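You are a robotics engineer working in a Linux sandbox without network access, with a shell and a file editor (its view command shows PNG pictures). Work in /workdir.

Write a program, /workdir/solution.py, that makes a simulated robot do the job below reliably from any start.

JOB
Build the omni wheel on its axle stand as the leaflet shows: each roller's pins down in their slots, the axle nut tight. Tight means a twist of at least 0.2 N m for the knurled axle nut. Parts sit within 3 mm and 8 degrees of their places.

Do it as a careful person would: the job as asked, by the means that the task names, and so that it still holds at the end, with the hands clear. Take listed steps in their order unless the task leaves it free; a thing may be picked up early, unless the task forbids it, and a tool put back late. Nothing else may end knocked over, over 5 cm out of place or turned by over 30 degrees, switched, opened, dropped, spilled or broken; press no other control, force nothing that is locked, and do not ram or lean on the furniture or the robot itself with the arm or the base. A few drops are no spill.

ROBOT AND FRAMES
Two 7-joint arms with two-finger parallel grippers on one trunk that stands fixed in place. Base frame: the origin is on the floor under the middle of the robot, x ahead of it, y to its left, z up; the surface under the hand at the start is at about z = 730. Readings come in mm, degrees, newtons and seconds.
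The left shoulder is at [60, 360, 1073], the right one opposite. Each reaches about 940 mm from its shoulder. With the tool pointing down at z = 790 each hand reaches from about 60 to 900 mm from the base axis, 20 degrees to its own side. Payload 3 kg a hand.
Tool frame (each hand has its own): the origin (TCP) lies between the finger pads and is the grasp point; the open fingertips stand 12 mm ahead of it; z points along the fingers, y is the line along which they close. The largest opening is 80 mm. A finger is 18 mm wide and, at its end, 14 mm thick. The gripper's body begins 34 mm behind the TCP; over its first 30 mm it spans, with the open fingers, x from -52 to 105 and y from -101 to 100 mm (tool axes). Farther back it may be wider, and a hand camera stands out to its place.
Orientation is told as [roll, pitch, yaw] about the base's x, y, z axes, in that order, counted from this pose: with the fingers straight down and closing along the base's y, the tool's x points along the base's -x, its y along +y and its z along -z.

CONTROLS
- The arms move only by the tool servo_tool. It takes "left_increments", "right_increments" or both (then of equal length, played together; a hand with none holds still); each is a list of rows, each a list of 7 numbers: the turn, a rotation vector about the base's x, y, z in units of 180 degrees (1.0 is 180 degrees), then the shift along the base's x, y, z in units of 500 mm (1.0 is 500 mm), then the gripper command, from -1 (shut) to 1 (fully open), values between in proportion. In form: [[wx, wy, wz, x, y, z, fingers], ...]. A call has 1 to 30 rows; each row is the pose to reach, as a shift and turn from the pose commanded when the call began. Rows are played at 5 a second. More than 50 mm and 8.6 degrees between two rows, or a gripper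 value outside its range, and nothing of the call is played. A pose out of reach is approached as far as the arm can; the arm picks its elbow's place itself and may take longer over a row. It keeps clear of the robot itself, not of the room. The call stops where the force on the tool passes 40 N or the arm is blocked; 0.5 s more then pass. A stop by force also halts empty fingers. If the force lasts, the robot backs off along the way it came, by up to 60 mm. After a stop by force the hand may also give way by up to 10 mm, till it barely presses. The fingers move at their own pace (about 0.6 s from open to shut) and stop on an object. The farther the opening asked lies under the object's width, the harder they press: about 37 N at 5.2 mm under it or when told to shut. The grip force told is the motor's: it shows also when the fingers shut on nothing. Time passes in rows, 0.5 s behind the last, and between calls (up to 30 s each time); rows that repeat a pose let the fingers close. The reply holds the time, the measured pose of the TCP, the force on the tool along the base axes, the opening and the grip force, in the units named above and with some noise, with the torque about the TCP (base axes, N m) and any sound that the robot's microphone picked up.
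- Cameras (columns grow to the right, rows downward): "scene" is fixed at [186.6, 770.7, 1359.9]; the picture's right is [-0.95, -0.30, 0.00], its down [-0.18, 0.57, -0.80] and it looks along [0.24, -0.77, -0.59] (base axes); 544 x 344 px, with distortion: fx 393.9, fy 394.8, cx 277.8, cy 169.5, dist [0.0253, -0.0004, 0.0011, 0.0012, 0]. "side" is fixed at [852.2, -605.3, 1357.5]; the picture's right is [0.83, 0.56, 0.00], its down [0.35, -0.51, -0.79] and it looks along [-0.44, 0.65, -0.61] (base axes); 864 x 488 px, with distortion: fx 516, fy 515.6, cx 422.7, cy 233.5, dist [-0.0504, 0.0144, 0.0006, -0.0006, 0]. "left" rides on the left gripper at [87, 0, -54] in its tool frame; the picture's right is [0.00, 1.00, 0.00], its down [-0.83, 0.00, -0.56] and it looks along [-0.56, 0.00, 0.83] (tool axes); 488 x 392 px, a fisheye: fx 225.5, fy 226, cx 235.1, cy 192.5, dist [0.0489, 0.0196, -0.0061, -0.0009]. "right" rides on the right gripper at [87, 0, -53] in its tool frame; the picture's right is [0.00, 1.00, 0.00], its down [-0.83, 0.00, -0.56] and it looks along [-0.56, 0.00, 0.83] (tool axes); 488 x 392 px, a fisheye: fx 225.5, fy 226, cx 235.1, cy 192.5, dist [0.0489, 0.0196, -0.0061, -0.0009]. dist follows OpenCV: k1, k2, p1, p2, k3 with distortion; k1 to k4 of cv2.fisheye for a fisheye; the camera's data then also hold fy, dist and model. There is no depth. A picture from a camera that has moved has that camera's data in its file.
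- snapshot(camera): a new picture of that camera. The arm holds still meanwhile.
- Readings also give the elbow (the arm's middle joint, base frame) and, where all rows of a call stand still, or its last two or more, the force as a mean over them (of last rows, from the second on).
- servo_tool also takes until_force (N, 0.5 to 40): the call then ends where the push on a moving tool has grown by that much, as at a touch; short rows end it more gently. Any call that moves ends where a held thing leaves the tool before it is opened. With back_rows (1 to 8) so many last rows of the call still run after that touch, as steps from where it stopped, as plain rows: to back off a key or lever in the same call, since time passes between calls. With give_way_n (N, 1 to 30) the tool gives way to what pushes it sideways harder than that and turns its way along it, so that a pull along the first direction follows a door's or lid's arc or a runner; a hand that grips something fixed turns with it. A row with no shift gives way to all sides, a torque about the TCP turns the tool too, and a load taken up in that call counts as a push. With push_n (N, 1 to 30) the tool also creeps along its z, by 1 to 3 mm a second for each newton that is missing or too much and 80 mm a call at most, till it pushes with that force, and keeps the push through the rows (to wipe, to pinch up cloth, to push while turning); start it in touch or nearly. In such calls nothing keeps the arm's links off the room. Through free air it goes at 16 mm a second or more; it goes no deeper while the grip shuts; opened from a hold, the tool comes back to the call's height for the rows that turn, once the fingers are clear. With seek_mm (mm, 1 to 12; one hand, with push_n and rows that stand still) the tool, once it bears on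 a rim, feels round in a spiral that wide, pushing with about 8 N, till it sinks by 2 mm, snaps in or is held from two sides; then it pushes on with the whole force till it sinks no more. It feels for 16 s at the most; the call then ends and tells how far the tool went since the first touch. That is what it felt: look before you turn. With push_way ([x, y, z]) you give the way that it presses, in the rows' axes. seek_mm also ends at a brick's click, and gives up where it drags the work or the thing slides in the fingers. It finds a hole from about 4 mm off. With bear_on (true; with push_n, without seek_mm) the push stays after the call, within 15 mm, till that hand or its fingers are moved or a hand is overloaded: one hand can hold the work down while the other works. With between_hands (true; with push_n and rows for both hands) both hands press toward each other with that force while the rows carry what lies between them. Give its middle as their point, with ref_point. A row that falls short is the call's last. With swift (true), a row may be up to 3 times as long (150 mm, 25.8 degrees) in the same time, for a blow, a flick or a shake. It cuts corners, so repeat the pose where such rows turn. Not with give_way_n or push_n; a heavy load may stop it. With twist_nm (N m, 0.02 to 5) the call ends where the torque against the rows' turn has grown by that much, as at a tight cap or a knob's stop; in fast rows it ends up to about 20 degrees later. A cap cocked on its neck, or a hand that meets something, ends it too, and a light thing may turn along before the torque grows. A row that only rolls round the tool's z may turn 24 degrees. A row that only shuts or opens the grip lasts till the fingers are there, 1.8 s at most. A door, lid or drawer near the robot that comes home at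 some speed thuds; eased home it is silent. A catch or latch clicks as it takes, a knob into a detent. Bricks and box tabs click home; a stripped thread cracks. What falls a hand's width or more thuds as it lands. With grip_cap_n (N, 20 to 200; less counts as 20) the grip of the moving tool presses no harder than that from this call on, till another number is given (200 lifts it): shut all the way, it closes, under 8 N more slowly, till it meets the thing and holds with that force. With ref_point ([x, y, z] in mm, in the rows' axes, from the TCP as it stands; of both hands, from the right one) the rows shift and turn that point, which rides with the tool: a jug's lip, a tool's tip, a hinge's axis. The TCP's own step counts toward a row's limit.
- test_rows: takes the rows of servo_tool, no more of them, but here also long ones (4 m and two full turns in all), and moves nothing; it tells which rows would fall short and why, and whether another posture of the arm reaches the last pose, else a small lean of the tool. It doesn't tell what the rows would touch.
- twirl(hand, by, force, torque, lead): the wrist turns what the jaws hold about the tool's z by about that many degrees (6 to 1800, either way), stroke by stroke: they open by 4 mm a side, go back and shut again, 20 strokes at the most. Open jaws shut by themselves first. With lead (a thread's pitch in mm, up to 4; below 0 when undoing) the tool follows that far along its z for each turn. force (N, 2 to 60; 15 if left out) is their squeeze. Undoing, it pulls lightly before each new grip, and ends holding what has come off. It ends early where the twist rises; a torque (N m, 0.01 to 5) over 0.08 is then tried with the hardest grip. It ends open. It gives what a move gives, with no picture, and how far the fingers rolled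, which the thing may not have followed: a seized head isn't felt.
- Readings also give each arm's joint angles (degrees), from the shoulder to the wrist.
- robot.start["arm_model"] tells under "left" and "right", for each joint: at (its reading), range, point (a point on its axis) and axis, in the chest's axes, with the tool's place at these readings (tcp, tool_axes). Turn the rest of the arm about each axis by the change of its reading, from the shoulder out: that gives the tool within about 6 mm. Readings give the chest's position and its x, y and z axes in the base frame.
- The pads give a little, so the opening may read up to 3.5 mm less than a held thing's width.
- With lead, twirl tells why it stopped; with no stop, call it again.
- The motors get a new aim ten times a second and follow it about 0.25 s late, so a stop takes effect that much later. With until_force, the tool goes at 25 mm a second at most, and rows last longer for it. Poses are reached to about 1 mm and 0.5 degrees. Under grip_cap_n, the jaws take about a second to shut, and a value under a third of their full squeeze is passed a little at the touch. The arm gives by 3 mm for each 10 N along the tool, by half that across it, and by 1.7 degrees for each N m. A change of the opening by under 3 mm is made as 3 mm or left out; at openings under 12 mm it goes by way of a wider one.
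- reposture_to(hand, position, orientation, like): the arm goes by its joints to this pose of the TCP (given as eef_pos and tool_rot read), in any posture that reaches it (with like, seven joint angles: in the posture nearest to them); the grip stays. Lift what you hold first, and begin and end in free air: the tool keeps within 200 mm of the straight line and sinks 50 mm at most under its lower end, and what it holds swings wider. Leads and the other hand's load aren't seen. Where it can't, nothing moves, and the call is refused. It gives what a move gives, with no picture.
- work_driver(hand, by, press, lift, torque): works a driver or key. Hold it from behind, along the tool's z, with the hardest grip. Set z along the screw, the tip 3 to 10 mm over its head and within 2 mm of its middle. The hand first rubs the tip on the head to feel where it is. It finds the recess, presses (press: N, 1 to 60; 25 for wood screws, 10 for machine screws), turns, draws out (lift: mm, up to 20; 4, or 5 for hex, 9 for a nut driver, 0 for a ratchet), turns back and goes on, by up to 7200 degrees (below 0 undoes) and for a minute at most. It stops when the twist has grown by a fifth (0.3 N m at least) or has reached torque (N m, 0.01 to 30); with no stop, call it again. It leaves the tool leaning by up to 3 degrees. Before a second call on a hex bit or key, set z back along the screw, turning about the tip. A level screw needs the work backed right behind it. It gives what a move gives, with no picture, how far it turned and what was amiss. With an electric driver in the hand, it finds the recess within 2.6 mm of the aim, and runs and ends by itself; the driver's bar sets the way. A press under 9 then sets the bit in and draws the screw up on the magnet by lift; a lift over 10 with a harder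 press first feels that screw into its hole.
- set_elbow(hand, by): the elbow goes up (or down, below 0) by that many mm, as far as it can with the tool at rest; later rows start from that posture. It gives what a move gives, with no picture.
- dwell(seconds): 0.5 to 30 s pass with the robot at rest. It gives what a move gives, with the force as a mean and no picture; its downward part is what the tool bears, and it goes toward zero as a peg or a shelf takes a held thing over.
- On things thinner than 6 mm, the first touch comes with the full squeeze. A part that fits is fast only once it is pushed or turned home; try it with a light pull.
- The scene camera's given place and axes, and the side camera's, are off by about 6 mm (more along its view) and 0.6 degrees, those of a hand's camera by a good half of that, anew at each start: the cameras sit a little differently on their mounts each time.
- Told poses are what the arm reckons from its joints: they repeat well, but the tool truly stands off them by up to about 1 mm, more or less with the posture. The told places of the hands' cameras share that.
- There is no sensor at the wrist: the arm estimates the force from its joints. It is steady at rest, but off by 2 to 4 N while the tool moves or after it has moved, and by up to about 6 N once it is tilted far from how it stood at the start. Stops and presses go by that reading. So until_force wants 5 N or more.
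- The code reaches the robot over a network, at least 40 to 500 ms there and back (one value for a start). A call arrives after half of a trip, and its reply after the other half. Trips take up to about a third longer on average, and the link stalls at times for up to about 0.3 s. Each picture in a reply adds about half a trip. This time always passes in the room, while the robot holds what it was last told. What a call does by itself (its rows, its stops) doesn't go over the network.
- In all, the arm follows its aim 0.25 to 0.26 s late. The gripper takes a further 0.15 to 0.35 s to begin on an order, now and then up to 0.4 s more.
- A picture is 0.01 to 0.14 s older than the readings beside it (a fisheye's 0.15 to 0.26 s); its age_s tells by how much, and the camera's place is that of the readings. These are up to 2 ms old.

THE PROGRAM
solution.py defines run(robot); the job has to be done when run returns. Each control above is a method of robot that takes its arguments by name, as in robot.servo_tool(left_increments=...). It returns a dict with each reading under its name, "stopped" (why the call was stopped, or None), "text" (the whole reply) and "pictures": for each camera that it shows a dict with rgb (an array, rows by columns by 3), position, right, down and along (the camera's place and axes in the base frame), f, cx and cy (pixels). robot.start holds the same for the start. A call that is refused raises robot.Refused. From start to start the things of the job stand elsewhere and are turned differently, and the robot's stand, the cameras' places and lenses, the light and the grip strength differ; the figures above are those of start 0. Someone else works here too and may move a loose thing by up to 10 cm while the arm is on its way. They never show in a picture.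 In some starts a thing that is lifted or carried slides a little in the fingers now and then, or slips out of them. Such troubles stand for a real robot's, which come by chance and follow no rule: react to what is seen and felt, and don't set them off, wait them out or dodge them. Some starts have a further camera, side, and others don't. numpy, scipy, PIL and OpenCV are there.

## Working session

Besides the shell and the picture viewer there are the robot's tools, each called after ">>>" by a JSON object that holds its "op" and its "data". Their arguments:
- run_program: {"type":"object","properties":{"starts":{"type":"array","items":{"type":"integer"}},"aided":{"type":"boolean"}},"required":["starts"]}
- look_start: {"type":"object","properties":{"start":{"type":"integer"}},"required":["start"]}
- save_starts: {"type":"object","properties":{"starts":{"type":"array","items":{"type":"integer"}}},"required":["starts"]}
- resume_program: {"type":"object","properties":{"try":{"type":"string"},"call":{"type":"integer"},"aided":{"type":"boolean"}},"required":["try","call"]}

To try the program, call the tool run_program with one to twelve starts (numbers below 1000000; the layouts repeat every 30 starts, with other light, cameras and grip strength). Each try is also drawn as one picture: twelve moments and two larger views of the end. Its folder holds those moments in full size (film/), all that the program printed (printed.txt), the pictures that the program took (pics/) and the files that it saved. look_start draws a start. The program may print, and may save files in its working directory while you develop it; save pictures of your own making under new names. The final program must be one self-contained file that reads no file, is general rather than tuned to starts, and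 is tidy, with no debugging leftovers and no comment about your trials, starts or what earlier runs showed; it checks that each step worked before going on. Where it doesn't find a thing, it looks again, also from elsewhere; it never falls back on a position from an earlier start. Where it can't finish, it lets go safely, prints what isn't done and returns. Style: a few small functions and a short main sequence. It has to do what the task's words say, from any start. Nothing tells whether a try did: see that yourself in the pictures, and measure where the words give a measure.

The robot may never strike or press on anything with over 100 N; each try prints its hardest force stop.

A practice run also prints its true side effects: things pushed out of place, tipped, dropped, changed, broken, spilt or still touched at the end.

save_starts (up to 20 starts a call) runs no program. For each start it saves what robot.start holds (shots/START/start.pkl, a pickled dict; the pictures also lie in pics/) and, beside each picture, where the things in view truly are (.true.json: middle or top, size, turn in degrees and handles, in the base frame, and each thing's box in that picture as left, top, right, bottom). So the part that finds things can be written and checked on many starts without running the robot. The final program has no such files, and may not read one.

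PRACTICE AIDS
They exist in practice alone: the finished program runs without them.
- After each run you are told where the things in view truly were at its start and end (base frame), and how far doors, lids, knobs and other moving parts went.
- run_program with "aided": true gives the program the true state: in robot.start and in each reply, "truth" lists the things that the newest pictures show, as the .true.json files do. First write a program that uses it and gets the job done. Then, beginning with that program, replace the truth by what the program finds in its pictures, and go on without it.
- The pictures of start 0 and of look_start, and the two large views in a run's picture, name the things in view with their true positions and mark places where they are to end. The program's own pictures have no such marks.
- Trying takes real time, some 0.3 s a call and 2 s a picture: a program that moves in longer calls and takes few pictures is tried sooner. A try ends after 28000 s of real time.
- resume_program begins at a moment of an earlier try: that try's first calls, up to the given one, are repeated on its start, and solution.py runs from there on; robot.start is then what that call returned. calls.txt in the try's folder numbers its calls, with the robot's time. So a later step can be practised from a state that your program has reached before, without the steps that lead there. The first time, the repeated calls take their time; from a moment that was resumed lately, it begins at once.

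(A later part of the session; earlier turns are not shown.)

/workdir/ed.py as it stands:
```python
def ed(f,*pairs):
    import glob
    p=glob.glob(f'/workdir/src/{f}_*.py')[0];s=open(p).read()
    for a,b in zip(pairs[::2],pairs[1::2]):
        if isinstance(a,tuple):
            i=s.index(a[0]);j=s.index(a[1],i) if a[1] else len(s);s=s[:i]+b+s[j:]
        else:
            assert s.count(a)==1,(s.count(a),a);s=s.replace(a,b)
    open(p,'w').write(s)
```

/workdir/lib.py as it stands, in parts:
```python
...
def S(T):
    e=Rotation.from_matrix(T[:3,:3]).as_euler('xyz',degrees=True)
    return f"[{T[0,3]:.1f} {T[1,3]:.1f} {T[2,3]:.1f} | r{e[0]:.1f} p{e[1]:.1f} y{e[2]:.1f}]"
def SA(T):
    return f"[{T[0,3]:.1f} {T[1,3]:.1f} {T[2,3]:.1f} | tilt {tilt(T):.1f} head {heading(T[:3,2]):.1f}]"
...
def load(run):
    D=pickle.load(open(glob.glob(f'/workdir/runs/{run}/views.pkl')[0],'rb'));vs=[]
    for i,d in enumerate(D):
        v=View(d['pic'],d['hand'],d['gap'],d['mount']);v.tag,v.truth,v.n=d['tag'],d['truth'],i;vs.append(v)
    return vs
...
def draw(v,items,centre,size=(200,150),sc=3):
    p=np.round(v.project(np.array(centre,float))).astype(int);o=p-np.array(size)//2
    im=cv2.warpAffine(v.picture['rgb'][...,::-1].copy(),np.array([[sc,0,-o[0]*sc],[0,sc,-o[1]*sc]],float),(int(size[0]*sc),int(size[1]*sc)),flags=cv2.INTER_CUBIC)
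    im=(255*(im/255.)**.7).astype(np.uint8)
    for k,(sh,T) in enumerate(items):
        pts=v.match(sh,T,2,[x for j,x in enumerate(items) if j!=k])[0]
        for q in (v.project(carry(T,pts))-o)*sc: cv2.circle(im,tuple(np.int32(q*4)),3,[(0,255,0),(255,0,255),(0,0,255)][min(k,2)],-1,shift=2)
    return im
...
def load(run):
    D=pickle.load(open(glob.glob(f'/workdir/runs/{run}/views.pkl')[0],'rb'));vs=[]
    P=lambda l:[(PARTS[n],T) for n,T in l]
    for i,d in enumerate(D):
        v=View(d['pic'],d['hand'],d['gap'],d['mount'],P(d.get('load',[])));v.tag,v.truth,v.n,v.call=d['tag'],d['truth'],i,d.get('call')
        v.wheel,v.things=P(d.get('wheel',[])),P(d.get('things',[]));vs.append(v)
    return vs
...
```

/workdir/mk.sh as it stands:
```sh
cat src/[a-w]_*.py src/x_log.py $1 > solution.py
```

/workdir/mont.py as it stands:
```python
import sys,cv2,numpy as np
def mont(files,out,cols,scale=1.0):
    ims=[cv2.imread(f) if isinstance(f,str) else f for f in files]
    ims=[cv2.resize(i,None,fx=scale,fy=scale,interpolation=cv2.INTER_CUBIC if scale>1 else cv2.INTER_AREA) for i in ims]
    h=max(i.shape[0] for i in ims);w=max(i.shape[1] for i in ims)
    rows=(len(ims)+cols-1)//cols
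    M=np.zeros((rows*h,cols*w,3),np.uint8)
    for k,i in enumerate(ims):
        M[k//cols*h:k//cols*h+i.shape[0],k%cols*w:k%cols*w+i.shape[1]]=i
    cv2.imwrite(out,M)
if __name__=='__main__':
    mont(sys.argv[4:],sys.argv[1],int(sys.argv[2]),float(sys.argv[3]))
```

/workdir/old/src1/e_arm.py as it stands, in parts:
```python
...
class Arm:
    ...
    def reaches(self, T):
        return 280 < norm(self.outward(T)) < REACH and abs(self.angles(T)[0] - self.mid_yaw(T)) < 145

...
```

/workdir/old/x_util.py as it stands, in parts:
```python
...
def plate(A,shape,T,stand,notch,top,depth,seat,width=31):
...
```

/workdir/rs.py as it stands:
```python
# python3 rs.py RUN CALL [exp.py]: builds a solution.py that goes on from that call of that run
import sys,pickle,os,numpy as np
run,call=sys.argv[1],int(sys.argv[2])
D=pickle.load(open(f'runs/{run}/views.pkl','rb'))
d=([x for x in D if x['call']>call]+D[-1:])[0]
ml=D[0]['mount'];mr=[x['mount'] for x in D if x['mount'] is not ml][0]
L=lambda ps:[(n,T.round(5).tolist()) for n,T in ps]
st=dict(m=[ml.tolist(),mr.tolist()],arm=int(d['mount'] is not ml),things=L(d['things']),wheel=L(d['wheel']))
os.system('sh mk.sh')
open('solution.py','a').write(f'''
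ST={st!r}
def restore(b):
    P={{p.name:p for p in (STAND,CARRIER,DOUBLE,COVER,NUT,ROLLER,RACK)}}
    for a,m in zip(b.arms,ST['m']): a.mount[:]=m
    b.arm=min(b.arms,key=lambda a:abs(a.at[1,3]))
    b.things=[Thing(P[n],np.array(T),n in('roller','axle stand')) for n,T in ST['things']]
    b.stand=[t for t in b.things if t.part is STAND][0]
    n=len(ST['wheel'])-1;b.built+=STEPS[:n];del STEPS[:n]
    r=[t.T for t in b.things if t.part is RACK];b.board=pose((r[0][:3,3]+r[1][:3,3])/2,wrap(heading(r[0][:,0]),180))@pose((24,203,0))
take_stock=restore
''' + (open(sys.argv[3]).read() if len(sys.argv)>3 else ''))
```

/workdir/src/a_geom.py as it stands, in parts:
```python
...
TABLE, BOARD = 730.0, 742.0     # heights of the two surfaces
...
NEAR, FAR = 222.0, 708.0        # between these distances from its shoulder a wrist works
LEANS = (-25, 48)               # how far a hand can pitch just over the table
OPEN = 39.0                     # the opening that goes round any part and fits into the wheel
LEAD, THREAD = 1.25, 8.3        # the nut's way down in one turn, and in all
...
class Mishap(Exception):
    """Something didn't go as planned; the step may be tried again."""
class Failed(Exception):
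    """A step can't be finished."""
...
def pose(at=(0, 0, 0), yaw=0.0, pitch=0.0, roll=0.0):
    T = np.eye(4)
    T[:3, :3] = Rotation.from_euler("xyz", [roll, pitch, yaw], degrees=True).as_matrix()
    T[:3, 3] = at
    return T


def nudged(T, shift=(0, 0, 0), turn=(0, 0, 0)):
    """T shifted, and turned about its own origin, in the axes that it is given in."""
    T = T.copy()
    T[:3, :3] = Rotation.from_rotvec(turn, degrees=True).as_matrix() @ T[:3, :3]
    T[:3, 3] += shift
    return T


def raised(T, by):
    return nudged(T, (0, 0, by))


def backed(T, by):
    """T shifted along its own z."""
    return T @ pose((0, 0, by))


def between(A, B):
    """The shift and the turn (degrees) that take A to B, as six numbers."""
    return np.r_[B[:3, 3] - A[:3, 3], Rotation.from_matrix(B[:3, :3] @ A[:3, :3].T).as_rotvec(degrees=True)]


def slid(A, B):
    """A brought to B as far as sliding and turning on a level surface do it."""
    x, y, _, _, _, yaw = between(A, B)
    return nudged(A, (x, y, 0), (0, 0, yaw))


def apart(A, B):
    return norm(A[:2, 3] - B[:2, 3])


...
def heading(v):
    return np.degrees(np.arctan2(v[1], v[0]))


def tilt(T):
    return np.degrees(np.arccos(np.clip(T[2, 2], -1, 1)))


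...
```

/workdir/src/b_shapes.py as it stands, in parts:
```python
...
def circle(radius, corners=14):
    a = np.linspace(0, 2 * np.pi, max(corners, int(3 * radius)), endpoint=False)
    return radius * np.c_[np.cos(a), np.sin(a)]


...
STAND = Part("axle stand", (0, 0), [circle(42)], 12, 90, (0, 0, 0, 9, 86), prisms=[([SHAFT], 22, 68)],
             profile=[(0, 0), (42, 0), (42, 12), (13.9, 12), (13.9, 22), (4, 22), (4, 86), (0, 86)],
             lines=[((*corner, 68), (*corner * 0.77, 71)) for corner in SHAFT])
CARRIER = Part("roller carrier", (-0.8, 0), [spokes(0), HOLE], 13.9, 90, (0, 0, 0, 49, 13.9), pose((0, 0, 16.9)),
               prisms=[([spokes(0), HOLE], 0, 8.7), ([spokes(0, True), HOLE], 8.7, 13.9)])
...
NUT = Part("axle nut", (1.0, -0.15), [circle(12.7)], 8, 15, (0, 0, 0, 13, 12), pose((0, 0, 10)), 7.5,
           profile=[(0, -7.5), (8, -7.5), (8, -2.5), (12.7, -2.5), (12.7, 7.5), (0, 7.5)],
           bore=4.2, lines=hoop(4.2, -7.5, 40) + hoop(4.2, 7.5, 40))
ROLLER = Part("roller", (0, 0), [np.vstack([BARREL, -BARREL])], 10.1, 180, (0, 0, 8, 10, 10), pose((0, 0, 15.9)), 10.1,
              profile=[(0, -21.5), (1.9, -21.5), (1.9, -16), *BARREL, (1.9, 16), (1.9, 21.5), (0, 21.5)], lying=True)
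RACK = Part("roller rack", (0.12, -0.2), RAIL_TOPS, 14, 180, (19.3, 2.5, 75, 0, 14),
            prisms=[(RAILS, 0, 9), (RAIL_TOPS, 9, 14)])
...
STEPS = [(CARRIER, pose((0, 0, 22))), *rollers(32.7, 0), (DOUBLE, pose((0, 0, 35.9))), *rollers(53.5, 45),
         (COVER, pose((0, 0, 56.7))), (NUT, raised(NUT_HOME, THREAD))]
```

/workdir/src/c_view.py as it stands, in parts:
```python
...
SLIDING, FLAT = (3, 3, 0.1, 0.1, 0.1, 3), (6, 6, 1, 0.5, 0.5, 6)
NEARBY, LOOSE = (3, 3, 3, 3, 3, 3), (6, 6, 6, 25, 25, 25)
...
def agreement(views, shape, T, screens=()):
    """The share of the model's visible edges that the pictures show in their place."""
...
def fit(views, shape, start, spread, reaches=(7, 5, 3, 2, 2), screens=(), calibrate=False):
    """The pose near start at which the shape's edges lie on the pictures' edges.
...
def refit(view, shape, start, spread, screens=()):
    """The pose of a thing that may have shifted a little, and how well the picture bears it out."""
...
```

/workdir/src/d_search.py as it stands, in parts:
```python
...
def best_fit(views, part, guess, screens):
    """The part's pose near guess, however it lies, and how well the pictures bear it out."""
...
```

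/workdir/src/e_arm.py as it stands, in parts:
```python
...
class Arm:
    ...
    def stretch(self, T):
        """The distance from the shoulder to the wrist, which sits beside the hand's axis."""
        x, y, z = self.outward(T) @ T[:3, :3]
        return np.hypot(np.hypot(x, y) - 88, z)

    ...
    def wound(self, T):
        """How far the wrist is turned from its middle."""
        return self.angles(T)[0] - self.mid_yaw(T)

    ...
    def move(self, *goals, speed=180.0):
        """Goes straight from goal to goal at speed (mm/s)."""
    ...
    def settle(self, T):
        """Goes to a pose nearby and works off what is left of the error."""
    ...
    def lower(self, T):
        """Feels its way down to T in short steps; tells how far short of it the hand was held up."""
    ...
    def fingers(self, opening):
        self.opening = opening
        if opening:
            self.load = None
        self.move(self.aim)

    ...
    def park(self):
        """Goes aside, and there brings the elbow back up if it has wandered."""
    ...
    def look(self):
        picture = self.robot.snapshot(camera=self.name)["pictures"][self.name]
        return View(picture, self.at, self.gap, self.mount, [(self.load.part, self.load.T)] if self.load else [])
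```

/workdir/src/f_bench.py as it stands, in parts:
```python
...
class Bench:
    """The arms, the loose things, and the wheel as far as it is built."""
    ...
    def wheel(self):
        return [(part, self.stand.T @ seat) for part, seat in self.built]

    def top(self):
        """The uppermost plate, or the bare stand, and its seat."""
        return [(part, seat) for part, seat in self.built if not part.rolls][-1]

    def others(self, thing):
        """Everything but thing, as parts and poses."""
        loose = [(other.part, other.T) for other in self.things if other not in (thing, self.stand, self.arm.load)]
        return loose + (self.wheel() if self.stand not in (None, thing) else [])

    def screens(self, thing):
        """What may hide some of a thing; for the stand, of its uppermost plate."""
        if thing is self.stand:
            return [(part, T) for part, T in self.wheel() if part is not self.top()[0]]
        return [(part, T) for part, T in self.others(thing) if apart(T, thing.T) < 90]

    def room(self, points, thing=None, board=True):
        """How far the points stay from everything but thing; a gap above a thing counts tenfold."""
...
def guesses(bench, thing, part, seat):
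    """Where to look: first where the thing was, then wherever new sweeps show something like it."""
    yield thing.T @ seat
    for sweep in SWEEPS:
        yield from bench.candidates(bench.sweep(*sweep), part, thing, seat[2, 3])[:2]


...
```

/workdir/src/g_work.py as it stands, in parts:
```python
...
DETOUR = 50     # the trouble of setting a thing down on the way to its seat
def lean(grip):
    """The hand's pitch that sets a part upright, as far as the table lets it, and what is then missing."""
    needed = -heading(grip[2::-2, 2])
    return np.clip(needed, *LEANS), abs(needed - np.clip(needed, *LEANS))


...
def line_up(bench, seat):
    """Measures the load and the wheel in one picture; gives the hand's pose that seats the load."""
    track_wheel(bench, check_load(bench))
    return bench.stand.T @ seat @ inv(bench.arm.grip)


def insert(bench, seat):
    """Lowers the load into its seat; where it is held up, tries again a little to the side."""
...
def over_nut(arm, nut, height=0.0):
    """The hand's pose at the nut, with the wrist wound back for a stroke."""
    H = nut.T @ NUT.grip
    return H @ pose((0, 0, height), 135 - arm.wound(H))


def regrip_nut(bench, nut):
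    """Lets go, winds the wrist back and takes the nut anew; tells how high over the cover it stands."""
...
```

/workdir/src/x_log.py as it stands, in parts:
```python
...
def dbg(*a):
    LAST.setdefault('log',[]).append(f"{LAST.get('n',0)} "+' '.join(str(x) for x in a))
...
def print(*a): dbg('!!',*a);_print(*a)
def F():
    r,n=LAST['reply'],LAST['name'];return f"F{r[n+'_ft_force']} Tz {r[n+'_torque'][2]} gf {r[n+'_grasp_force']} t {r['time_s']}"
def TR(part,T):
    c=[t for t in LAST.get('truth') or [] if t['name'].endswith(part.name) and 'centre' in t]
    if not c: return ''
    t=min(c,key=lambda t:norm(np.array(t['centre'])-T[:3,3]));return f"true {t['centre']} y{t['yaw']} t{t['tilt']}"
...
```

```bash
cd /workdir; cat > t11.py <<'E'
from lib import *
import sys
R=[];TIGHT=(.25,.25,.15,.3,.3,.5)
for run in sorted(glob.glob('runs/02[45]_*')):
    vs=load(run[5:]);o=[]
    for v in vs:
        if v.tag!='release': continue
        k=len(v.wheel)-1;part,seat=STEPS[k]
        if part is not ROLLER: continue
        st=v.wheel[0][1];top,Tt=[w for w in v.wheel if w[0] is not ROLLER][-1]
        scr=[w for w in v.wheel if w[0] is not top]
        T,sc=refit(v,top,Tt,FLAT,scr+[(part,st@seat)])
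        M=T@inv(Tt);wheel=[(p,M@P) for p,P in v.wheel];goal=M@st@seat
        def sc_(g): return agreement([v],part,fit([v],part,g,TIGHT,(2,2),wheel),wheel)
        P,s=refit(v,part,goal,NEARBY,wheel)
        P2=fit([v],part,goal,(1,1,1,2,2,2),(2,2),wheel);d=between(pose(),inv(goal)@P2)
        R.append([sc_(goal),s-sc_(goal),sc_(M@st@STEPS[k+1][1]) if STEPS[k+1][0] is ROLLER else 0,sc_(goal@pose((3,0,5.1))),sc_(goal@pose((1.4,0,2.5),3.5,0,7)),sc_(goal@pose((-3,0,-5.1))),norm(d[:3]),norm(d[3:])])
R=np.array(R);np.set_printoptions(precision=2,suppress=True,linewidth=170);print(len(R))
for k,n in enumerate('seat free-seat empty up5 onepin down5 d turn'.split()): print(n,np.percentile(R[:,k],[0,2,5,10,25,50,75,90,95,98,100]))
E
python3 t11.py
```

```text
81
seat [0.34 0.41 0.54 0.55 0.64 0.7  0.77 0.83 0.86 0.88 0.93]
free-seat [-0.05 -0.04 -0.03 -0.02 -0.01  0.01  0.04  0.07  0.08  0.17  0.2 ]
empty [0.   0.   0.   0.   0.05 0.11 0.18 0.21 0.22 0.23 0.31]
up5 [0.12 0.12 0.13 0.15 0.21 0.28 0.35 0.41 0.42 0.43 0.48]
onepin [0.09 0.15 0.16 0.19 0.22 0.29 0.33 0.36 0.38 0.41 0.44]
down5 [0.05 0.07 0.09 0.16 0.26 0.35 0.44 0.51 0.55 0.58 0.65]
d [0.11 0.15 0.17 0.24 0.32 0.49 0.63 0.75 0.97 1.08 1.21]
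turn [0.06 0.17 0.23 0.27 0.31 0.45 0.72 0.94 1.03 1.36 1.88]
```

```bash
cd /workdir; cat > t12.py <<'E'
from lib import *
vs=load('025_start7')
for i in (45,51,57):
    V=vs[i:i+3];w=V[0].wheel;g=w[0][1]@STEPS[4][1]
    for sp,re in (((1,1,1,2,2,2),(2,2)),(NEARBY,(2,2)),(LOOSE,(2,2,2)),(LOOSE,(3,2,2)),(LOOSE,(5,3,2,2))):
        T=fit(V,ROLLER,g,sp,re,w);print(i,re,between(g,T).round(1),round(agreement(V,ROLLER,T,w),2))
vs=load('025_start15')
print([(i,v.tag) for i,v in enumerate(vs[:20])])
vs=load('025_start18');v=vs[114];T=[T for p,T in vs[117].things if p is NUT][0];print(SA(T))
mont([draw(v,[(NUT,T)],T[:3,3],(160,120),4) for v in vs[114:117]],'v/a.jpg',3)
print([(p.name,S(T)) for p,T in v.things])
E
python3 t12.py; grep 'locate roller rack' runs/02[45]_*/log.txt | awk '{print $1,$6,$7,$8,$13}' | tr '\n' ';'
```

```text
45 (2, 2) [-0.3 -0.7  0.8  0.9 -0.7  0.3] 0.48
45 (2, 2) [-0.4 -0.6  1.2  2.6 -2.   0.7] 0.48
45 (2, 2, 2) [-0.3 -0.6  1.3  4.  -3.1  0.7] 0.47
45 (3, 2, 2) [-0.3 -0.6  1.3  4.1 -3.2  0.8] 0.47
45 (5, 3, 2, 2) [-0.3 -0.6  1.3  3.9 -3.1  0.7] 0.47
51 (2, 2) [ 0.  -0.6  0.1  0.7 -0.5  0. ] 0.51
51 (2, 2) [ 0.1 -0.4  0.5  2.8 -2.2  0.3] 0.5
51 (2, 2, 2) [ 0.2 -0.3  0.7  5.9 -4.6  0.1] 0.51
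51 (3, 2, 2) [ 0.2 -0.3  0.7  6.3 -5.  -0.3] 0.52
51 (5, 3, 2, 2) [ 0.2 -0.2  0.7  6.3 -5.  -0.3] 0.53
57 (2, 2) [-0.5 -0.3  0.5  2.4 -1.9  0.8] 0.55
57 (2, 2) [-0.4 -0.3  0.8  3.9 -3.1  0.7] 0.55
57 (2, 2, 2) [-0.4 -0.3  0.7  5.4 -4.2  0.5] 0.56
57 (3, 2, 2) [-0.4 -0.3  0.7  5.4 -4.2  0.7] 0.54
57 (5, 3, 2, 2) [-0.4 -0.3  0.8  5.4 -4.2  0.9] 0.53
[(0, 'sweep'), (1, 'sweep'), (2, 'sweep'), (3, 'sweep'), (4, 'circle'), (5, 'circle'), (6, 'circle'), (7, 'circle'), (8, 'circle'), (9, 'circle'), (10, 'circle'), (11, 'circle'), (12, 'circle'), (13, 'circle'), (14, 'circle'), (15, 'circle'), (16, 'circle'), (17, 'circle'), (18, 'circle'), (19, 'circle')]
[404.8 142.8 740.3 | tilt 32.7 head 152.7]
[('axle nut', '[404.8 143.0 739.6 | r-22.9 p22.3 y104.1]'), ('axle stand', '[558.9 52.0 742.0 | r0.0 p0.0 y30.0]'), ('roller rack', '[500.4 -98.5 742.0 | r0.0 p0.0 y-0.5]'), ('roller rack', '[600.0 -99.3 742.0 | r0.0 p0.0 y-0.4]')]
runs/024_start0/log.txt:33 [444.4 -203.1 741.6 0.76;runs/024_start0/log.txt:43 [343.7 -200.0 741.7 0.66;runs/024_start11/log.txt:32 [391.6 -80.3 742.4 0.74;runs/024_start11/log.txt:39 [491.7 -82.2 741.7 0.73;runs/024_start15/log.txt:34 [496.3 -223.0 742.1 0.49;runs/024_start15/log.txt:54 [495.4 -264.3 742.1 0.71;runs/024_start15/log.txt:60 [595.6 -264.5 742.1 0.63;runs/024_start18/log.txt:31 [600.0 -99.1 741.7 0.69;runs/024_start18/log.txt:37 [500.2 -98.5 741.4 0.72;runs/024_start5/log.txt:32 [447.5 -187.6 742.3 0.75;runs/024_start5/log.txt:39 [547.8 -187.1 741.6 0.78;runs/024_start6/log.txt:34 [455.4 -229.9 742.4 0.6;runs/024_start6/log.txt:40 [555.5 -227.1 742.0 0.74;runs/025_start0/log.txt:33 [444.3 -203.0 741.9 0.76;runs/025_start0/log.txt:43 [343.9 -201.0 741.7 0.67;runs/025_start11/log.txt:31 [491.5 -81.9 742.7 0.73;runs/025_start11/log.txt:37 [391.4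 -80.1 742.7 0.7;runs/025_start15/log.txt:34 [496.2 -223.0 742.3 0.51;runs/025_start15/log.txt:40 [595.4 -265.6 742.2 0.65;runs/025_start18/log.txt:31 [500.4 -98.5 741.5 0.68;runs/025_start18/log.txt:37 [600.0 -99.3 741.2 0.69;runs/025_start6/log.txt:34 [455.3 -229.9 742.2 0.75;runs/025_start6/log.txt:40 [555.0 -226.9 742.4 0.74;runs/025_start7/log.txt:32 [546.7 -97.3 742.0 0.73;runs/025_start7/log.txt:38 [447.0 -94.4 741.5 0.73;
```

View /workdir/v/a.jpg

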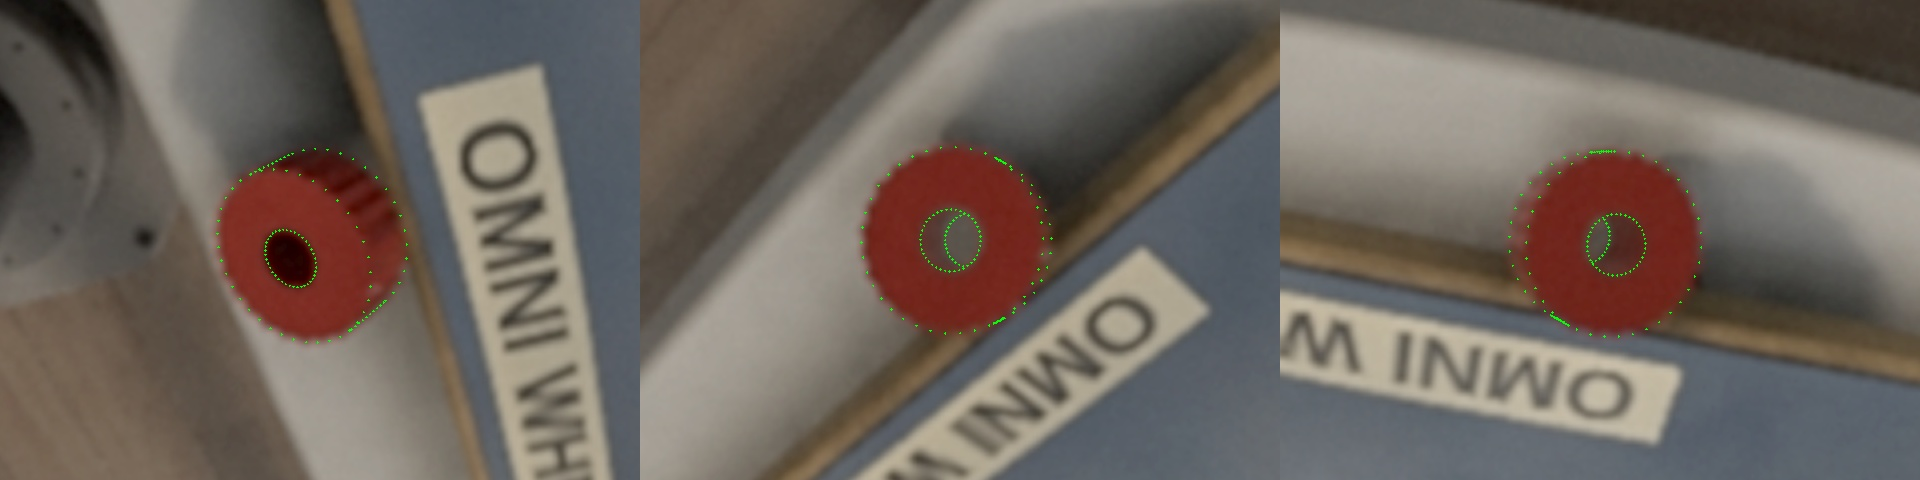

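```bash
cd /workdir; for d in runs/02[45]_*; do echo "$d $(grep calibrate $d/log.txt | sed 's/.*\] \(\[.*\]\) \[.*/\1/' | tr '\n' ' ')"; awk '/ plan /{a=($0~/ left /)?"L":"R"; p=substr($3,1,1) (($4=="carrier")?"c":""); n=0} / held /{n++; if(n==1){s=$0; sub(/.*\[ */,"",s); split(s,v," "); printf "%s%s %s,%s,%s  ",a,p,v[1],v[2],v[3]}} END{print ""}' $d/log.txt; done
```

```text
runs/024_start0 [-3.33  0.78 -4.31 -0.23 -0.12 -0.02] [-0.52  0.05 -1.74  0.17  0.2   0.27] 
Lrc 0.9,-0.7,0.4  Lr 0.2,0.4,-0.3  Lr -0.3,-0.7,-0.5  Lr -1.5,-0.2,0.1  Lr 0.9,-0.4,-1.4  Ldc 440.5,335.5,868.3  Ldc 0.4,-0.7,0.4  Lr 2.6,-0.2,0.3  Lr 0.5,-0.8,-0.5  Lr 0.7,-0.3,-0.2  Lr -1.1,0.7,-0.1  Lc -0.4,-0.7,-2.4  Ra 562.2,-342.0,761.4  
runs/024_start11 [ 3.99  1.11  0.27 -0.21  0.28 -0.02] [ 2.17 -0.49  3.97 -0.01 -0.1  -0.07] 
Lrc 0.,-0.9,-0.2  Lr 1.3,-1.1,-1.2  Lr -0.,-0.6,-0.8  Lr 1.1,-1.1,-0.8  Lr 0.9,-0.3,0.4  Ldc 0.1,-0.5,-0.5  Lr -0.3,-0.8,-0.3  Lr -0.7,0.3,-0.5  Lr 0.4,0.4,0.  Lr -0.5,-0.9,-0.  Lc 0.3,-0.6,0.2  
runs/024_start15 [-0.14  3.84 -5.7  -0.03 -0.33 -0.11] [ 1.98  1.42  2.85 -0.07  0.31  0.12] 
Rrc 1.7,-1.,-0.1  Rr -0.1,0.3,-0.2  
runs/024_start18 [ 3.5  -0.79 -6.63 -0.14  0.24  0.13] [-1.66  1.68 -3.57 -0.41  0.09  0.11] 
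Lrc 0.,-0.7,-0.2  Lr 1.2,-1.5,-0.8  Lr -0.6,-0.8,-0.9  Lr 0.4,0.3,-0.3  Lr 0.8,-0.8,-1.6  
runs/024_start5 [ 0.14 -0.67 -1.74 -0.07  0.05  0.12] [ 2.04  2.46 -0.11 -0.17  0.2   0.15] 
Rrc 0.7,1.,0.3  Rr -0.3,0.3,-1.  Rr 0.5,0.9,-0.3  Rr -0.2,0.6,0.2  Rr 0.2,0.6,0.7  Rdc -0.7,0.5,0.  Rr -0.3,0.7,0.6  Rr -0.,0.7,1.  Rr -0.6,-0.5,0.1  Rr -0.3,0.4,0.2  Rc -0.1,0.7,-0.  Ra -0.7,0.4,0.6  Ra 0.5,0.7,-0.1  
runs/024_start6 [ 1.77  0.55 -1.85  0.26  0.03 -0.02] [ 1.17 -1.67  0.33 -0.4  -0.11 -0.13] 
Rrc 0.7,-0.5,0.3  Rr -0.5,-0.6,-0.  Rr 0.,-0.4,0.5  Rr -0.6,-0.5,1.  Rr -0.1,0.3,0.7  Ldc 0.2,0.4,0.5  Lr 1.6,0.5,-0.1  Rr -0.2,-0.9,-0.3  Rr -1.3,-0.1,-1.2  Rr -0.8,-1.,0.2  Lc 475.0,274.9,774.3  Lc -0.5,0.4,0.  Ra -0.6,-0.8,1.3  Ra -0.8,-0.6,-0.3  
runs/025_start0 [-3.37  0.84 -4.36 -0.2  -0.11 -0.  ] [-0.59  0.27 -1.96  0.23  0.33  0.19] 
Lrc 0.4,-0.6,-0.6  Lr 0.4,0.3,0.6  Lr 0.4,-0.9,-0.9  Lr -0.1,-0.4,-0.2  Lr 0.5,-0.9,-1.2  Ldc -1.4,-0.7,0.2  Lr 1.1,-0.3,-0.2  Lr -0.3,-0.9,-0.2  Lr 0.8,-0.2,-0.4  Lr -0.8,0.7,-1.7  Lc 0.,-1.1,0.6  Ra 0.7,0.5,0.5  
runs/025_start11 [ 4.42  1.36  0.11 -0.17  0.2  -0.04] [ 2.44 -0.68  4.06 -0.17 -0.07 -0.13] 
Rrc 0.2,0.6,0.4  Rr 1.2,0.6,-0.2  Rr 1.1,1.1,-0.8  Rr 0.1,0.5,-0.2  Rr -0.4,-0.3,0.6  Ldc -0.3,-0.1,-0.6  Lr -0.2,-0.7,-0.  Lr -1.,0.8,-0.1  Lr 1.,0.5,0.3  Lr 0.3,-0.8,-0.1  Lc 0.1,-0.2,0.5  Ra -1.,0.7,0.9  
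runs/025_start15 [-0.16  3.14 -4.98 -0.14 -0.28 -0.03] [ 2.15  1.29  2.63 -0.02  0.31  0.15] 
Rrc 1.5,-0.6,-0.3  Rr 0.8,-0.7,-0.2  Rr 2.8,-0.6,-1.1  Rr 0.3,-0.8,-0.8  Rr -0.2,0.1,-0.4  Rdc 0.4,-1.2,-0.3  Rr 4.4,0.1,-3.9  Rr 603.9,-53.7,867.1  Rr 3.3,0.1,-1.5  Rr 3.,-1.4,-0.7  Rr 1.5,-0.3,-1.5  Rr -0.3,-0.3,0.2  Rr 2.5,-1.2,-1.6  Rc 0.8,-1.3,-6.3  Ra -0.1,-0.7,0.7  
runs/025_start18 [ 3.76 -0.63 -6.72 -0.05  0.15  0.02] [-1.48  1.57 -3.77 -0.42  0.01  0.05] 
Lrc -0.1,-0.5,-0.5  Lr 0.,-0.8,-1.2  Lr 0.1,0.4,0.1  Lr 0.9,-1.1,-1.1  Lr 1.5,-0.9,-3.  Ldc -2.1,0.2,-0.  Lr 1.5,0.3,-1.7  Lr 498.5,-119.7,826.1  Rr 0.5,0.1,0.2  Rr -0.2,-0.3,-1.4  Rr 0.8,0.2,-0.7  Lc 444.6,285.0,868.5  Lc -0.5,-0.2,-0.4  
runs/025_start6 [ 2.19  0.59 -1.72  0.25 -0.03 -0.08] [ 1.45 -1.95  0.28 -0.41 -0.06 -0.03] 
Rrc 0.9,-0.2,-0.5  Rr -0.4,-0.3,0.3  Rr 1.1,-0.1,-1.5  Rr -0.5,-0.2,0.9  Rr 0.1,0.4,0.3  Ldc 0.7,0.9,-0.3  Lr 0.7,0.9,0.6  Rr -0.1,-0.3,-0.1  Rr -1.1,0.2,0.6  Rr 0.3,-0.4,0.4  Lc 0.2,0.9,-0.1  La -1.1,0.8,0.4  
runs/025_start7 [-0.85  0.34  5.36 -0.01  0.09 -0.  ] [-0.54 -2.24 -5.4  -0.48  0.17  0.08] 
Rrc 0.3,-0.6,0.4  Rr 1.7,0.8,-0.1  Rr 2.2,-0.1,-3.8  Rr 0.6,-0.2,-0.5  Rr -0.5,0.3,0.3  
```

```bash
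cd /workdir; cat > /tmp/e1.py <<'E'
import sys; sys.path.insert(0,'/workdir')
from ed import ed
ed('c','''NEARBY, LOOSE = (3, 3, 3, 3, 3, 3), (6, 6, 6, 25, 25, 25)''','''SNUG, NEARBY, LOOSE = (1, 1, 1, 2, 2, 2), (3, 3, 3, 3, 3, 3), (6, 6, 6, 25, 25, 25)''')
ed('d',('    ways = {STAND','    return max('),'''    ways = {STAND: [pose(yaw=yaw) for yaw in range(0, 90, 15)],
            RACK: [pose((0, y, 0)) for y in (-42, 0, 42)],
            NUT: [pose((0, 0, 0), *way) for way in [(0, 0), (0, 180), *product(range(0, 360, 45), (40, 90, 140))]]}
    starts = [nudged(seen, -depth * ray / ray[2]) @ way for way in ways.get(part, [pose()]) for depth in (0, 9)]
    fits = [fit(views, part, start, LOOSE, (9, 7, 5, 3, 2, 2), screens) for start in (guess, *starts)]
''')
ed('e','''        """How far a pose lies within the arm's range."""
        return min((self.stretch(T) - NEAR) / 2, FAR - self.stretch(T))''',
'''        """How far a pose lies within the arm's range, and clear of the other shoulder."""
        across = apart(backed(T, 210), pose((60, -360 * self.side, 0))) - 215
        return min((self.stretch(T) - NEAR) / 2, FAR - self.stretch(T), across)''',
'between(self.aim, T), self.push\n','between(self.aim, T), min(self.push, 6)\n')
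ed('f','''    def wheel(self):
        return [(part, self.stand.T @ seat) for part, seat in self.built]
''','''    def wheel(self):
        return [(part, self.stand.T @ seat) for part, seat in self.built]
''',
('    def screens(','    def room('),'''    def screens(self, thing, T):
        """What may hide some of a thing at T; for the stand, some of its uppermost plate."""
        if thing is self.stand:
            return [(part, T @ seat) for part, seat in self.built if part is not self.top()[0]]
        return [(part, place) for part, place in self.others(thing) if apart(place, T) < 90]

''',
('def locate(','def take_stock'),'''def at_rest(part, T):
    """A measured pose made level if it nearly is, and then put on the surface that it nearly lies on."""
    if tilt(T) > (10 if part.rolls else 2.5):
        return T
    heights = [surface + part.rest for surface in (BOARD, TABLE) if abs(surface + part.rest - T[2, 3]) < 2.5]
    return pose((*T[:2, 3], (heights + [T[2, 3]])[0]), heading(T[:, 0]))


def locate(bench, thing):
    """Measures a thing from close by; the stand is measured by the uppermost plate on it."""
    part, seat = bench.top() if thing is bench.stand else (thing.part, pose())
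    for guess in guesses(bench, thing, part, seat):
        views = bench.circle(guess)
        T, score = best_fit(views, part, guess, bench.screens(thing, guess @ inv(seat)))
        dbg('locate', part.name, views[0].n, S(T), round(score, 2), TR(part, T))
        if score > (0.4 if part is ROLLER else 0.5):
            T = min((T @ turn @ inv(seat) for turn in part.turns), key=lambda P: norm(between(thing.T, P)))
            thing.T, thing.sure = at_rest(thing.part, T), True
            return
    raise Failed(f"the {thing.part.name} isn't to be found")


''')
ed('g',('def nut_grips','def plan_pick'),'''def nut_grips(T):
    """Hand poses, leaning every way, that take a nut across its rim however it lies."""
    rim = pose(backed(T, 2.5)[:3, 3], heading(T[:, 2]), tilt(T))
    for turn, pitch in product(NUT.turns, (LEANS[0], -12, 0, 25, LEANS[1])):
        H = uppermost(rim @ turn)
        if tilt(H) < 20:
            yield H @ pose(pitch=pitch) @ pose((-5 * np.sign(pitch) * (tilt(T) > 135), 0, 8))


def grips(thing):
    """Hand poses and openings for taking a thing, each with its trouble."""
    part, T = thing.part, thing.T
    options = [(T @ turn @ backed(part.grip, shy), OPEN, 20 * shy) for turn in part.turns for shy in (0, 1.5)
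               if tilt(T) < (15 if part is NUT else 45)]
    if part is ROLLER:
        options += [(T @ turn @ pose((0, 0, 6), 90), 28, 2 * DETOUR) for turn in part.turns]
    if part is NUT:
        options += [(raised(H, shy), OPEN, 2 * DETOUR + lean(inv(H) @ T)[1] + shy ** 2)
                    for H in nut_grips(T) for shy in (0, 2, 4)]
    return options


''',
'NEARBY, bench.screens(thing))','NEARBY, bench.screens(thing, thing.T))',
'''    arm.settle(backed(seen @ inv(grip), 14))
    if arm.lower(seen @ inv(grip)) > 2.3:
        raise Mishap("the fingers don't go down round it")
''','''    if not any(arm.reaches(seen @ inv(grip) @ pose((x, 0, 0)), 14) for x in (0, 1.2, -1.2)):
        raise Mishap("the fingers don't go down round it")
''',
('def track_wheel','def line_up'),'''def track_wheel(bench, view, yaws=(0,)):
    """Corrects the stand's place by the uppermost plate on it; it may have turned by about one of yaws."""
    stand, (top, level) = bench.stand, bench.top()
    spread = (*FLAT[:5], 0.1) if top is STAND else FLAT
    starts = [stand.T @ pose(yaw=yaw) for yaw in yaws]
    T, score = max((refit(view, top, P @ level, spread, bench.screens(stand, P)) for P in starts), key=lambda pair: pair[1])
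    dbg(' wheel', (between(inv(view.hand) @ stand.T @ level, inv(view.hand) @ T)).round(1), round(score, 2))
    if score < 0.4:
        raise Mishap("the stand isn't where it was")
    stand.T = slid(stand.T, T @ inv(level))


''',
('    for x, y, yaw in ((0, 0, 0)','def over_nut'),'''    for x, y, yaw in SIDESTEPS:
        arm.move(backed(H, height), speed=60)
        H = line_up(bench, seat @ pose(yaw=yaw if part is CARRIER else yaw / 5)) @ pose((x, y, 0))
        short = 0 if part.rolls else max(0, 54 - (inv(bench.stand.T) @ H)[2, 3])    # the palm stays over the axle
        if arm.reaches(backed(H, short - 0.5), height - short):
            return
    raise Mishap("it doesn't go into its seat")


def is_seated(bench, thing, seat):
    x, y, z = (inv(bench.stand.T @ seat) @ thing.T)[:3, 3]
    play, depth, slant = {ROLLER: (1.7, 2, 10), NUT: (2.5, THREAD + 3, 10)}.get(thing.part, (4, 2, 2))
    return np.hypot(x, y) < play and -depth < z < 2 and tilt(thing.T) < slant


def release(bench, seat):
    """Lets go, and checks that the part stays in its seat."""
    arm, thing = bench.arm, bench.arm.load
    arm.fingers(OPEN - 1)
    arm.move(backed(arm.aim, 22), arm.aim @ pose((0, 0, 25), -np.copysign(30, arm.wound(arm.aim))), speed=60)
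    view = arm.look()
    if thing.part.rolls:
        track_wheel(bench, view)
        thing.T = fit([view], thing.part, bench.stand.T @ seat, SNUG, (2, 2), bench.wheel())
    else:
        thing.T, _ = refit(view, thing.part, bench.stand.T @ seat, NEARBY, bench.wheel())
    score = agreement([view], thing.part, thing.T, bench.wheel())
    dbg(' seated', view.n, between(bench.stand.T @ seat, thing.T).round(1), round(score, 2), TR(thing.part, thing.T), np.round(arm.joints).astype(int))
    if score < 0.45 or not is_seated(bench, thing, seat):
        raise Mishap("it doesn't sit in its seat")


''',
'''DETOUR = 50     # the trouble of setting a thing down on the way to its seat
''','''DETOUR = 50     # the trouble of setting a thing down on the way to its seat
SIDESTEPS = [(0, 0, 0), (1, 0, 4), (-1, 0, -4), (0, 0.8, 8), (0, -0.8, -8), (2, 0, 0), (-2, 0, 0)]     # x, y, yaw
''')
ed('e','''    def screw(''','''    def reaches(self, T, height):
        """Comes down on T from that height; tells whether the hand got there."""
        self.settle(backed(T, height))
        left = self.lower(T)
        dbg(' lower' if self.load else ' reach', round(left, 1), F())
        return left < 2.3

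    def screw(''')
ed('a','''def wrap(''','''def uppermost(T):
    """T turned about its own y till its z points up as far as it can."""
    return T @ pose(pitch=heading(T[2, 2::-2]))


def wrap(''')
ed('c','return T @ pose(pitch=heading(T[2, 2::-2])) if shape.lying else T','return uppermost(T) if shape.lying else T')
E
python3 /tmp/e1.py && cat > exp.py <<'E'


def _run(robot):
    b=Bench(robot);restore(b);A=b.arm;nut=[t for t in b.things if t.part is NUT][0]
    def T():
        A.look();return TR(NUT,A.at)+' '+TR(STAND,A.at)
    A.fingers(39);regrip_nut(b,nut)
    # axial slip force
    for rep in range(2):
        A.fingers(39);A.move(over_nut(A,nut,5));dbg('zero',F());A.fingers(0);o=[]
        for k in range(7):
            A.move(backed(A.aim,-2));o.append((round(A.at[2,3]-nut.T[2,3]-10,1),A.push))
            if A.at[2,3]-nut.T[2,3]-10<-2.5: break
        dbg('axial',np.array(o).tolist());A.move(A.at);A.fingers(39);A.move(over_nut(A,nut,4))
    regrip_nut(b,nut)
    # fast strokes
    for k in range(2):
        A.move(backed(A.aim,-1.5));A.play([A.aim@pose(yaw=-a) for a in (23,46)]);dbg('fast',F());regrip_nut(b,nut)
    # pressing on top
    for force in (15,24,30,30):
        A.fingers(39);H=over_nut(A,nut,12);A.move(H);A.fingers(14);A.move(backed(H,-2.5));f0=A.push
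        for k in range(12):
            if A.push-f0>force-1.5: break
            A.move(backed(A.aim,-min(3,(force-A.push+f0)/2.7)))
        dbg('top',force,S(A.at),F())
        for k in range(3):
            A.play([A.aim@pose(yaw=-a) for a in (8,16)]);dbg('  turn',S(A.at),F())
        A.move(backed(A.at,3));regrip_nut(b,nut)
    A.fingers(39);A.park()
E
awk '$1>585 && $1<625' runs/025_start6/log.txt | cut -c1-120; python3 rs.py 025_start6 610 exp.py
```

```text
590  final False 60 25.0 F[0.9, -0.7, 3.3] Tz 0.0 gf 22.7 t 1028.2
593  wheel [-0.   0.1 -0.  -0.1  0.1 -0.4] 0.79
593  nut 105 0.25 0.71 true [438.0, 5.0, 822.0] y-112.0 t0 true [438.0, 5.0, 785.0] y114.0 t0
597  final False 59 25.0 F[-1.4, -0.6, 4.6] Tz 0.06 gf 21.8 t 1041.4
600  wheel [-0.1  0.3  0.2 -0.   0.  -1.2] 0.78
600  nut 106 0.25 0.71 true [438.0, 5.0, 822.0] y-116.0 t0 true [438.0, 5.0, 785.0] y113.0 t0
606  final False 60 25.0 F[-0.4, -1.7, 4.1] Tz 0.09 gf 22.1 t 1056.7
609  wheel [ 0.2  0.2  0.2 -0.1  0.  -0.7] 0.8
609  nut 107 0.25 0.74 true [438.0, 5.0, 822.0] y-117.0 t0 true [438.0, 5.0, 785.0] y113.0 t0
617   TEXT stopped in row 5 (left hand): the torque grew by the amount asked; the commanded pose is now the measured one
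617  final True 33 25.0 F[0.5, 0.8, -4.4] Tz -0.01 gf 21.8 t 1074.3
620  wheel [ 0.3  0.3  0.3 -0.1  0.1 -0.9] 0.8
620  nut 108 0.5 0.75 true [438.0, 6.0, 822.0] y-118.0 t0 true [438.0, 6.0, 785.0] y112.0 t0
624  final False 60 25.0 F[0.1, -0.2, 3.9] Tz 0.01 gf 22.1 t 1086.3
```

>>> {"op": "resume_program", "data": {"try": "025_start6", "call": 609, "aided": true}}

```text
start 6: the program ran to its end; ended at 1260 s after 146 calls; force stops 3, the hardest at 40 N; side effects: none; picture: runs/026_start6/film.png
truly, at the start (base frame, mm): axle stand middle [437.0, 3.0, 785.0], turned 120.0 degrees; roller carrier middle [383.0, 133.0, 749.0], turned 3.0 degrees; double carrier middle [620.0, 236.0, 752.0], turned 178.0 degrees; spoked cover middle [475.0, 275.0, 750.0], turned 50.0 degrees; rubber roller middle [453.0, -167.0, 753.0], turned -88.0 degrees; rubber roller middle [455.0, -209.0, 753.0], turned -88.0 degrees; rubber roller middle [456.0, -251.0, 753.0], turned -88.0 degrees; rubber roller middle [457.0, -293.0, 753.0], turned -88.0 degrees; rubber roller middle [553.0, -164.0, 753.0], turned -88.0 degrees; rubber roller middle [555.0, -206.0, 753.0], turned -88.0 degrees; rubber roller middle [556.0, -248.0, 753.0], turned -88.0 degrees; rubber roller middle [557.0, -290.0, 753.0], turned -88.0 degrees; knurled axle nut middle [437.0, -111.0, 749.0], turned 150.0 degrees; blue project board middle [524.0, -24.0, 743.0], turned -88.0 degrees; omni wheel leaflet middle [849.0, -51.0, 863.0], turned -99.0 degrees; servo horn pack middle [570.0, 420.0, 738.0], turned -12.0 degrees
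truly, at the end (base frame, mm): axle stand middle [437.0, 6.0, 785.0], turned 98.0 degrees; roller carrier middle [437.0, 6.0, 771.0], turned -83.0 degrees; double carrier middle [437.0, 5.0, 788.0], turned -172.0 degrees; spoked cover middle [437.0, 5.0, 807.0], turned 8.0 degrees; rubber roller middle [432.0, 44.0, 774.0], turned -83.0 degrees; rubber roller middle [443.0, -33.0, 774.0], turned -82.0 degrees; rubber roller middle [406.0, 29.0, 795.0], turned -37.0 degrees; rubber roller middle [468.0, -18.0, 795.0], turned -37.0 degrees; rubber roller middle [398.0, 0.0, 774.0], turned -173.0 degrees; rubber roller middle [476.0, 11.0, 774.0], turned 7.0 degrees; rubber roller middle [414.0, -26.0, 795.0], turned -127.0 degrees; rubber roller middle [461.0, 37.0, 795.0], turned -127.0 degrees; knurled axle nut middle [437.0, 6.0, 822.0], turned -134.0 degrees; brown mailer right front ear middle [410.0, 595.0, 731.0], turned to -0.0 degrees (shut 90.0, open 0.0); brown mailer right outer wall middle [497.0, 585.0, 731.0], turned to -0.0 degrees (shut 90.0, open 0.0); brown mailer front wall middle [409.0, 710.0, 731.0], turned to 0.0 degrees (shut 90.0, open 0.0)
truly, parts that move: brown mailer right inner wall turns from 90 (shut) to 0 (open) degrees: 0 at the start, 0 to 0 on the way, 0 at the end; brown mailer right wall top turns from 90 (shut) to 0 (open) degrees: 0 at the start, 0 to 0 on the way, 0 at the end; brown mailer right front ear turns from 90 (shut) to 0 (open) degrees: -0 at the start, -0 to -0 on the way, -0 at the end; brown mailer right outer wall turns from 90 (shut) to 0 (open) degrees: -0 at the start, -0 to -0 on the way, -0 at the end; brown mailer front wall turns from 90 (shut) to 0 (open) degrees: 0 at the start, 0 to 0 on the way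, 0 at the end
```

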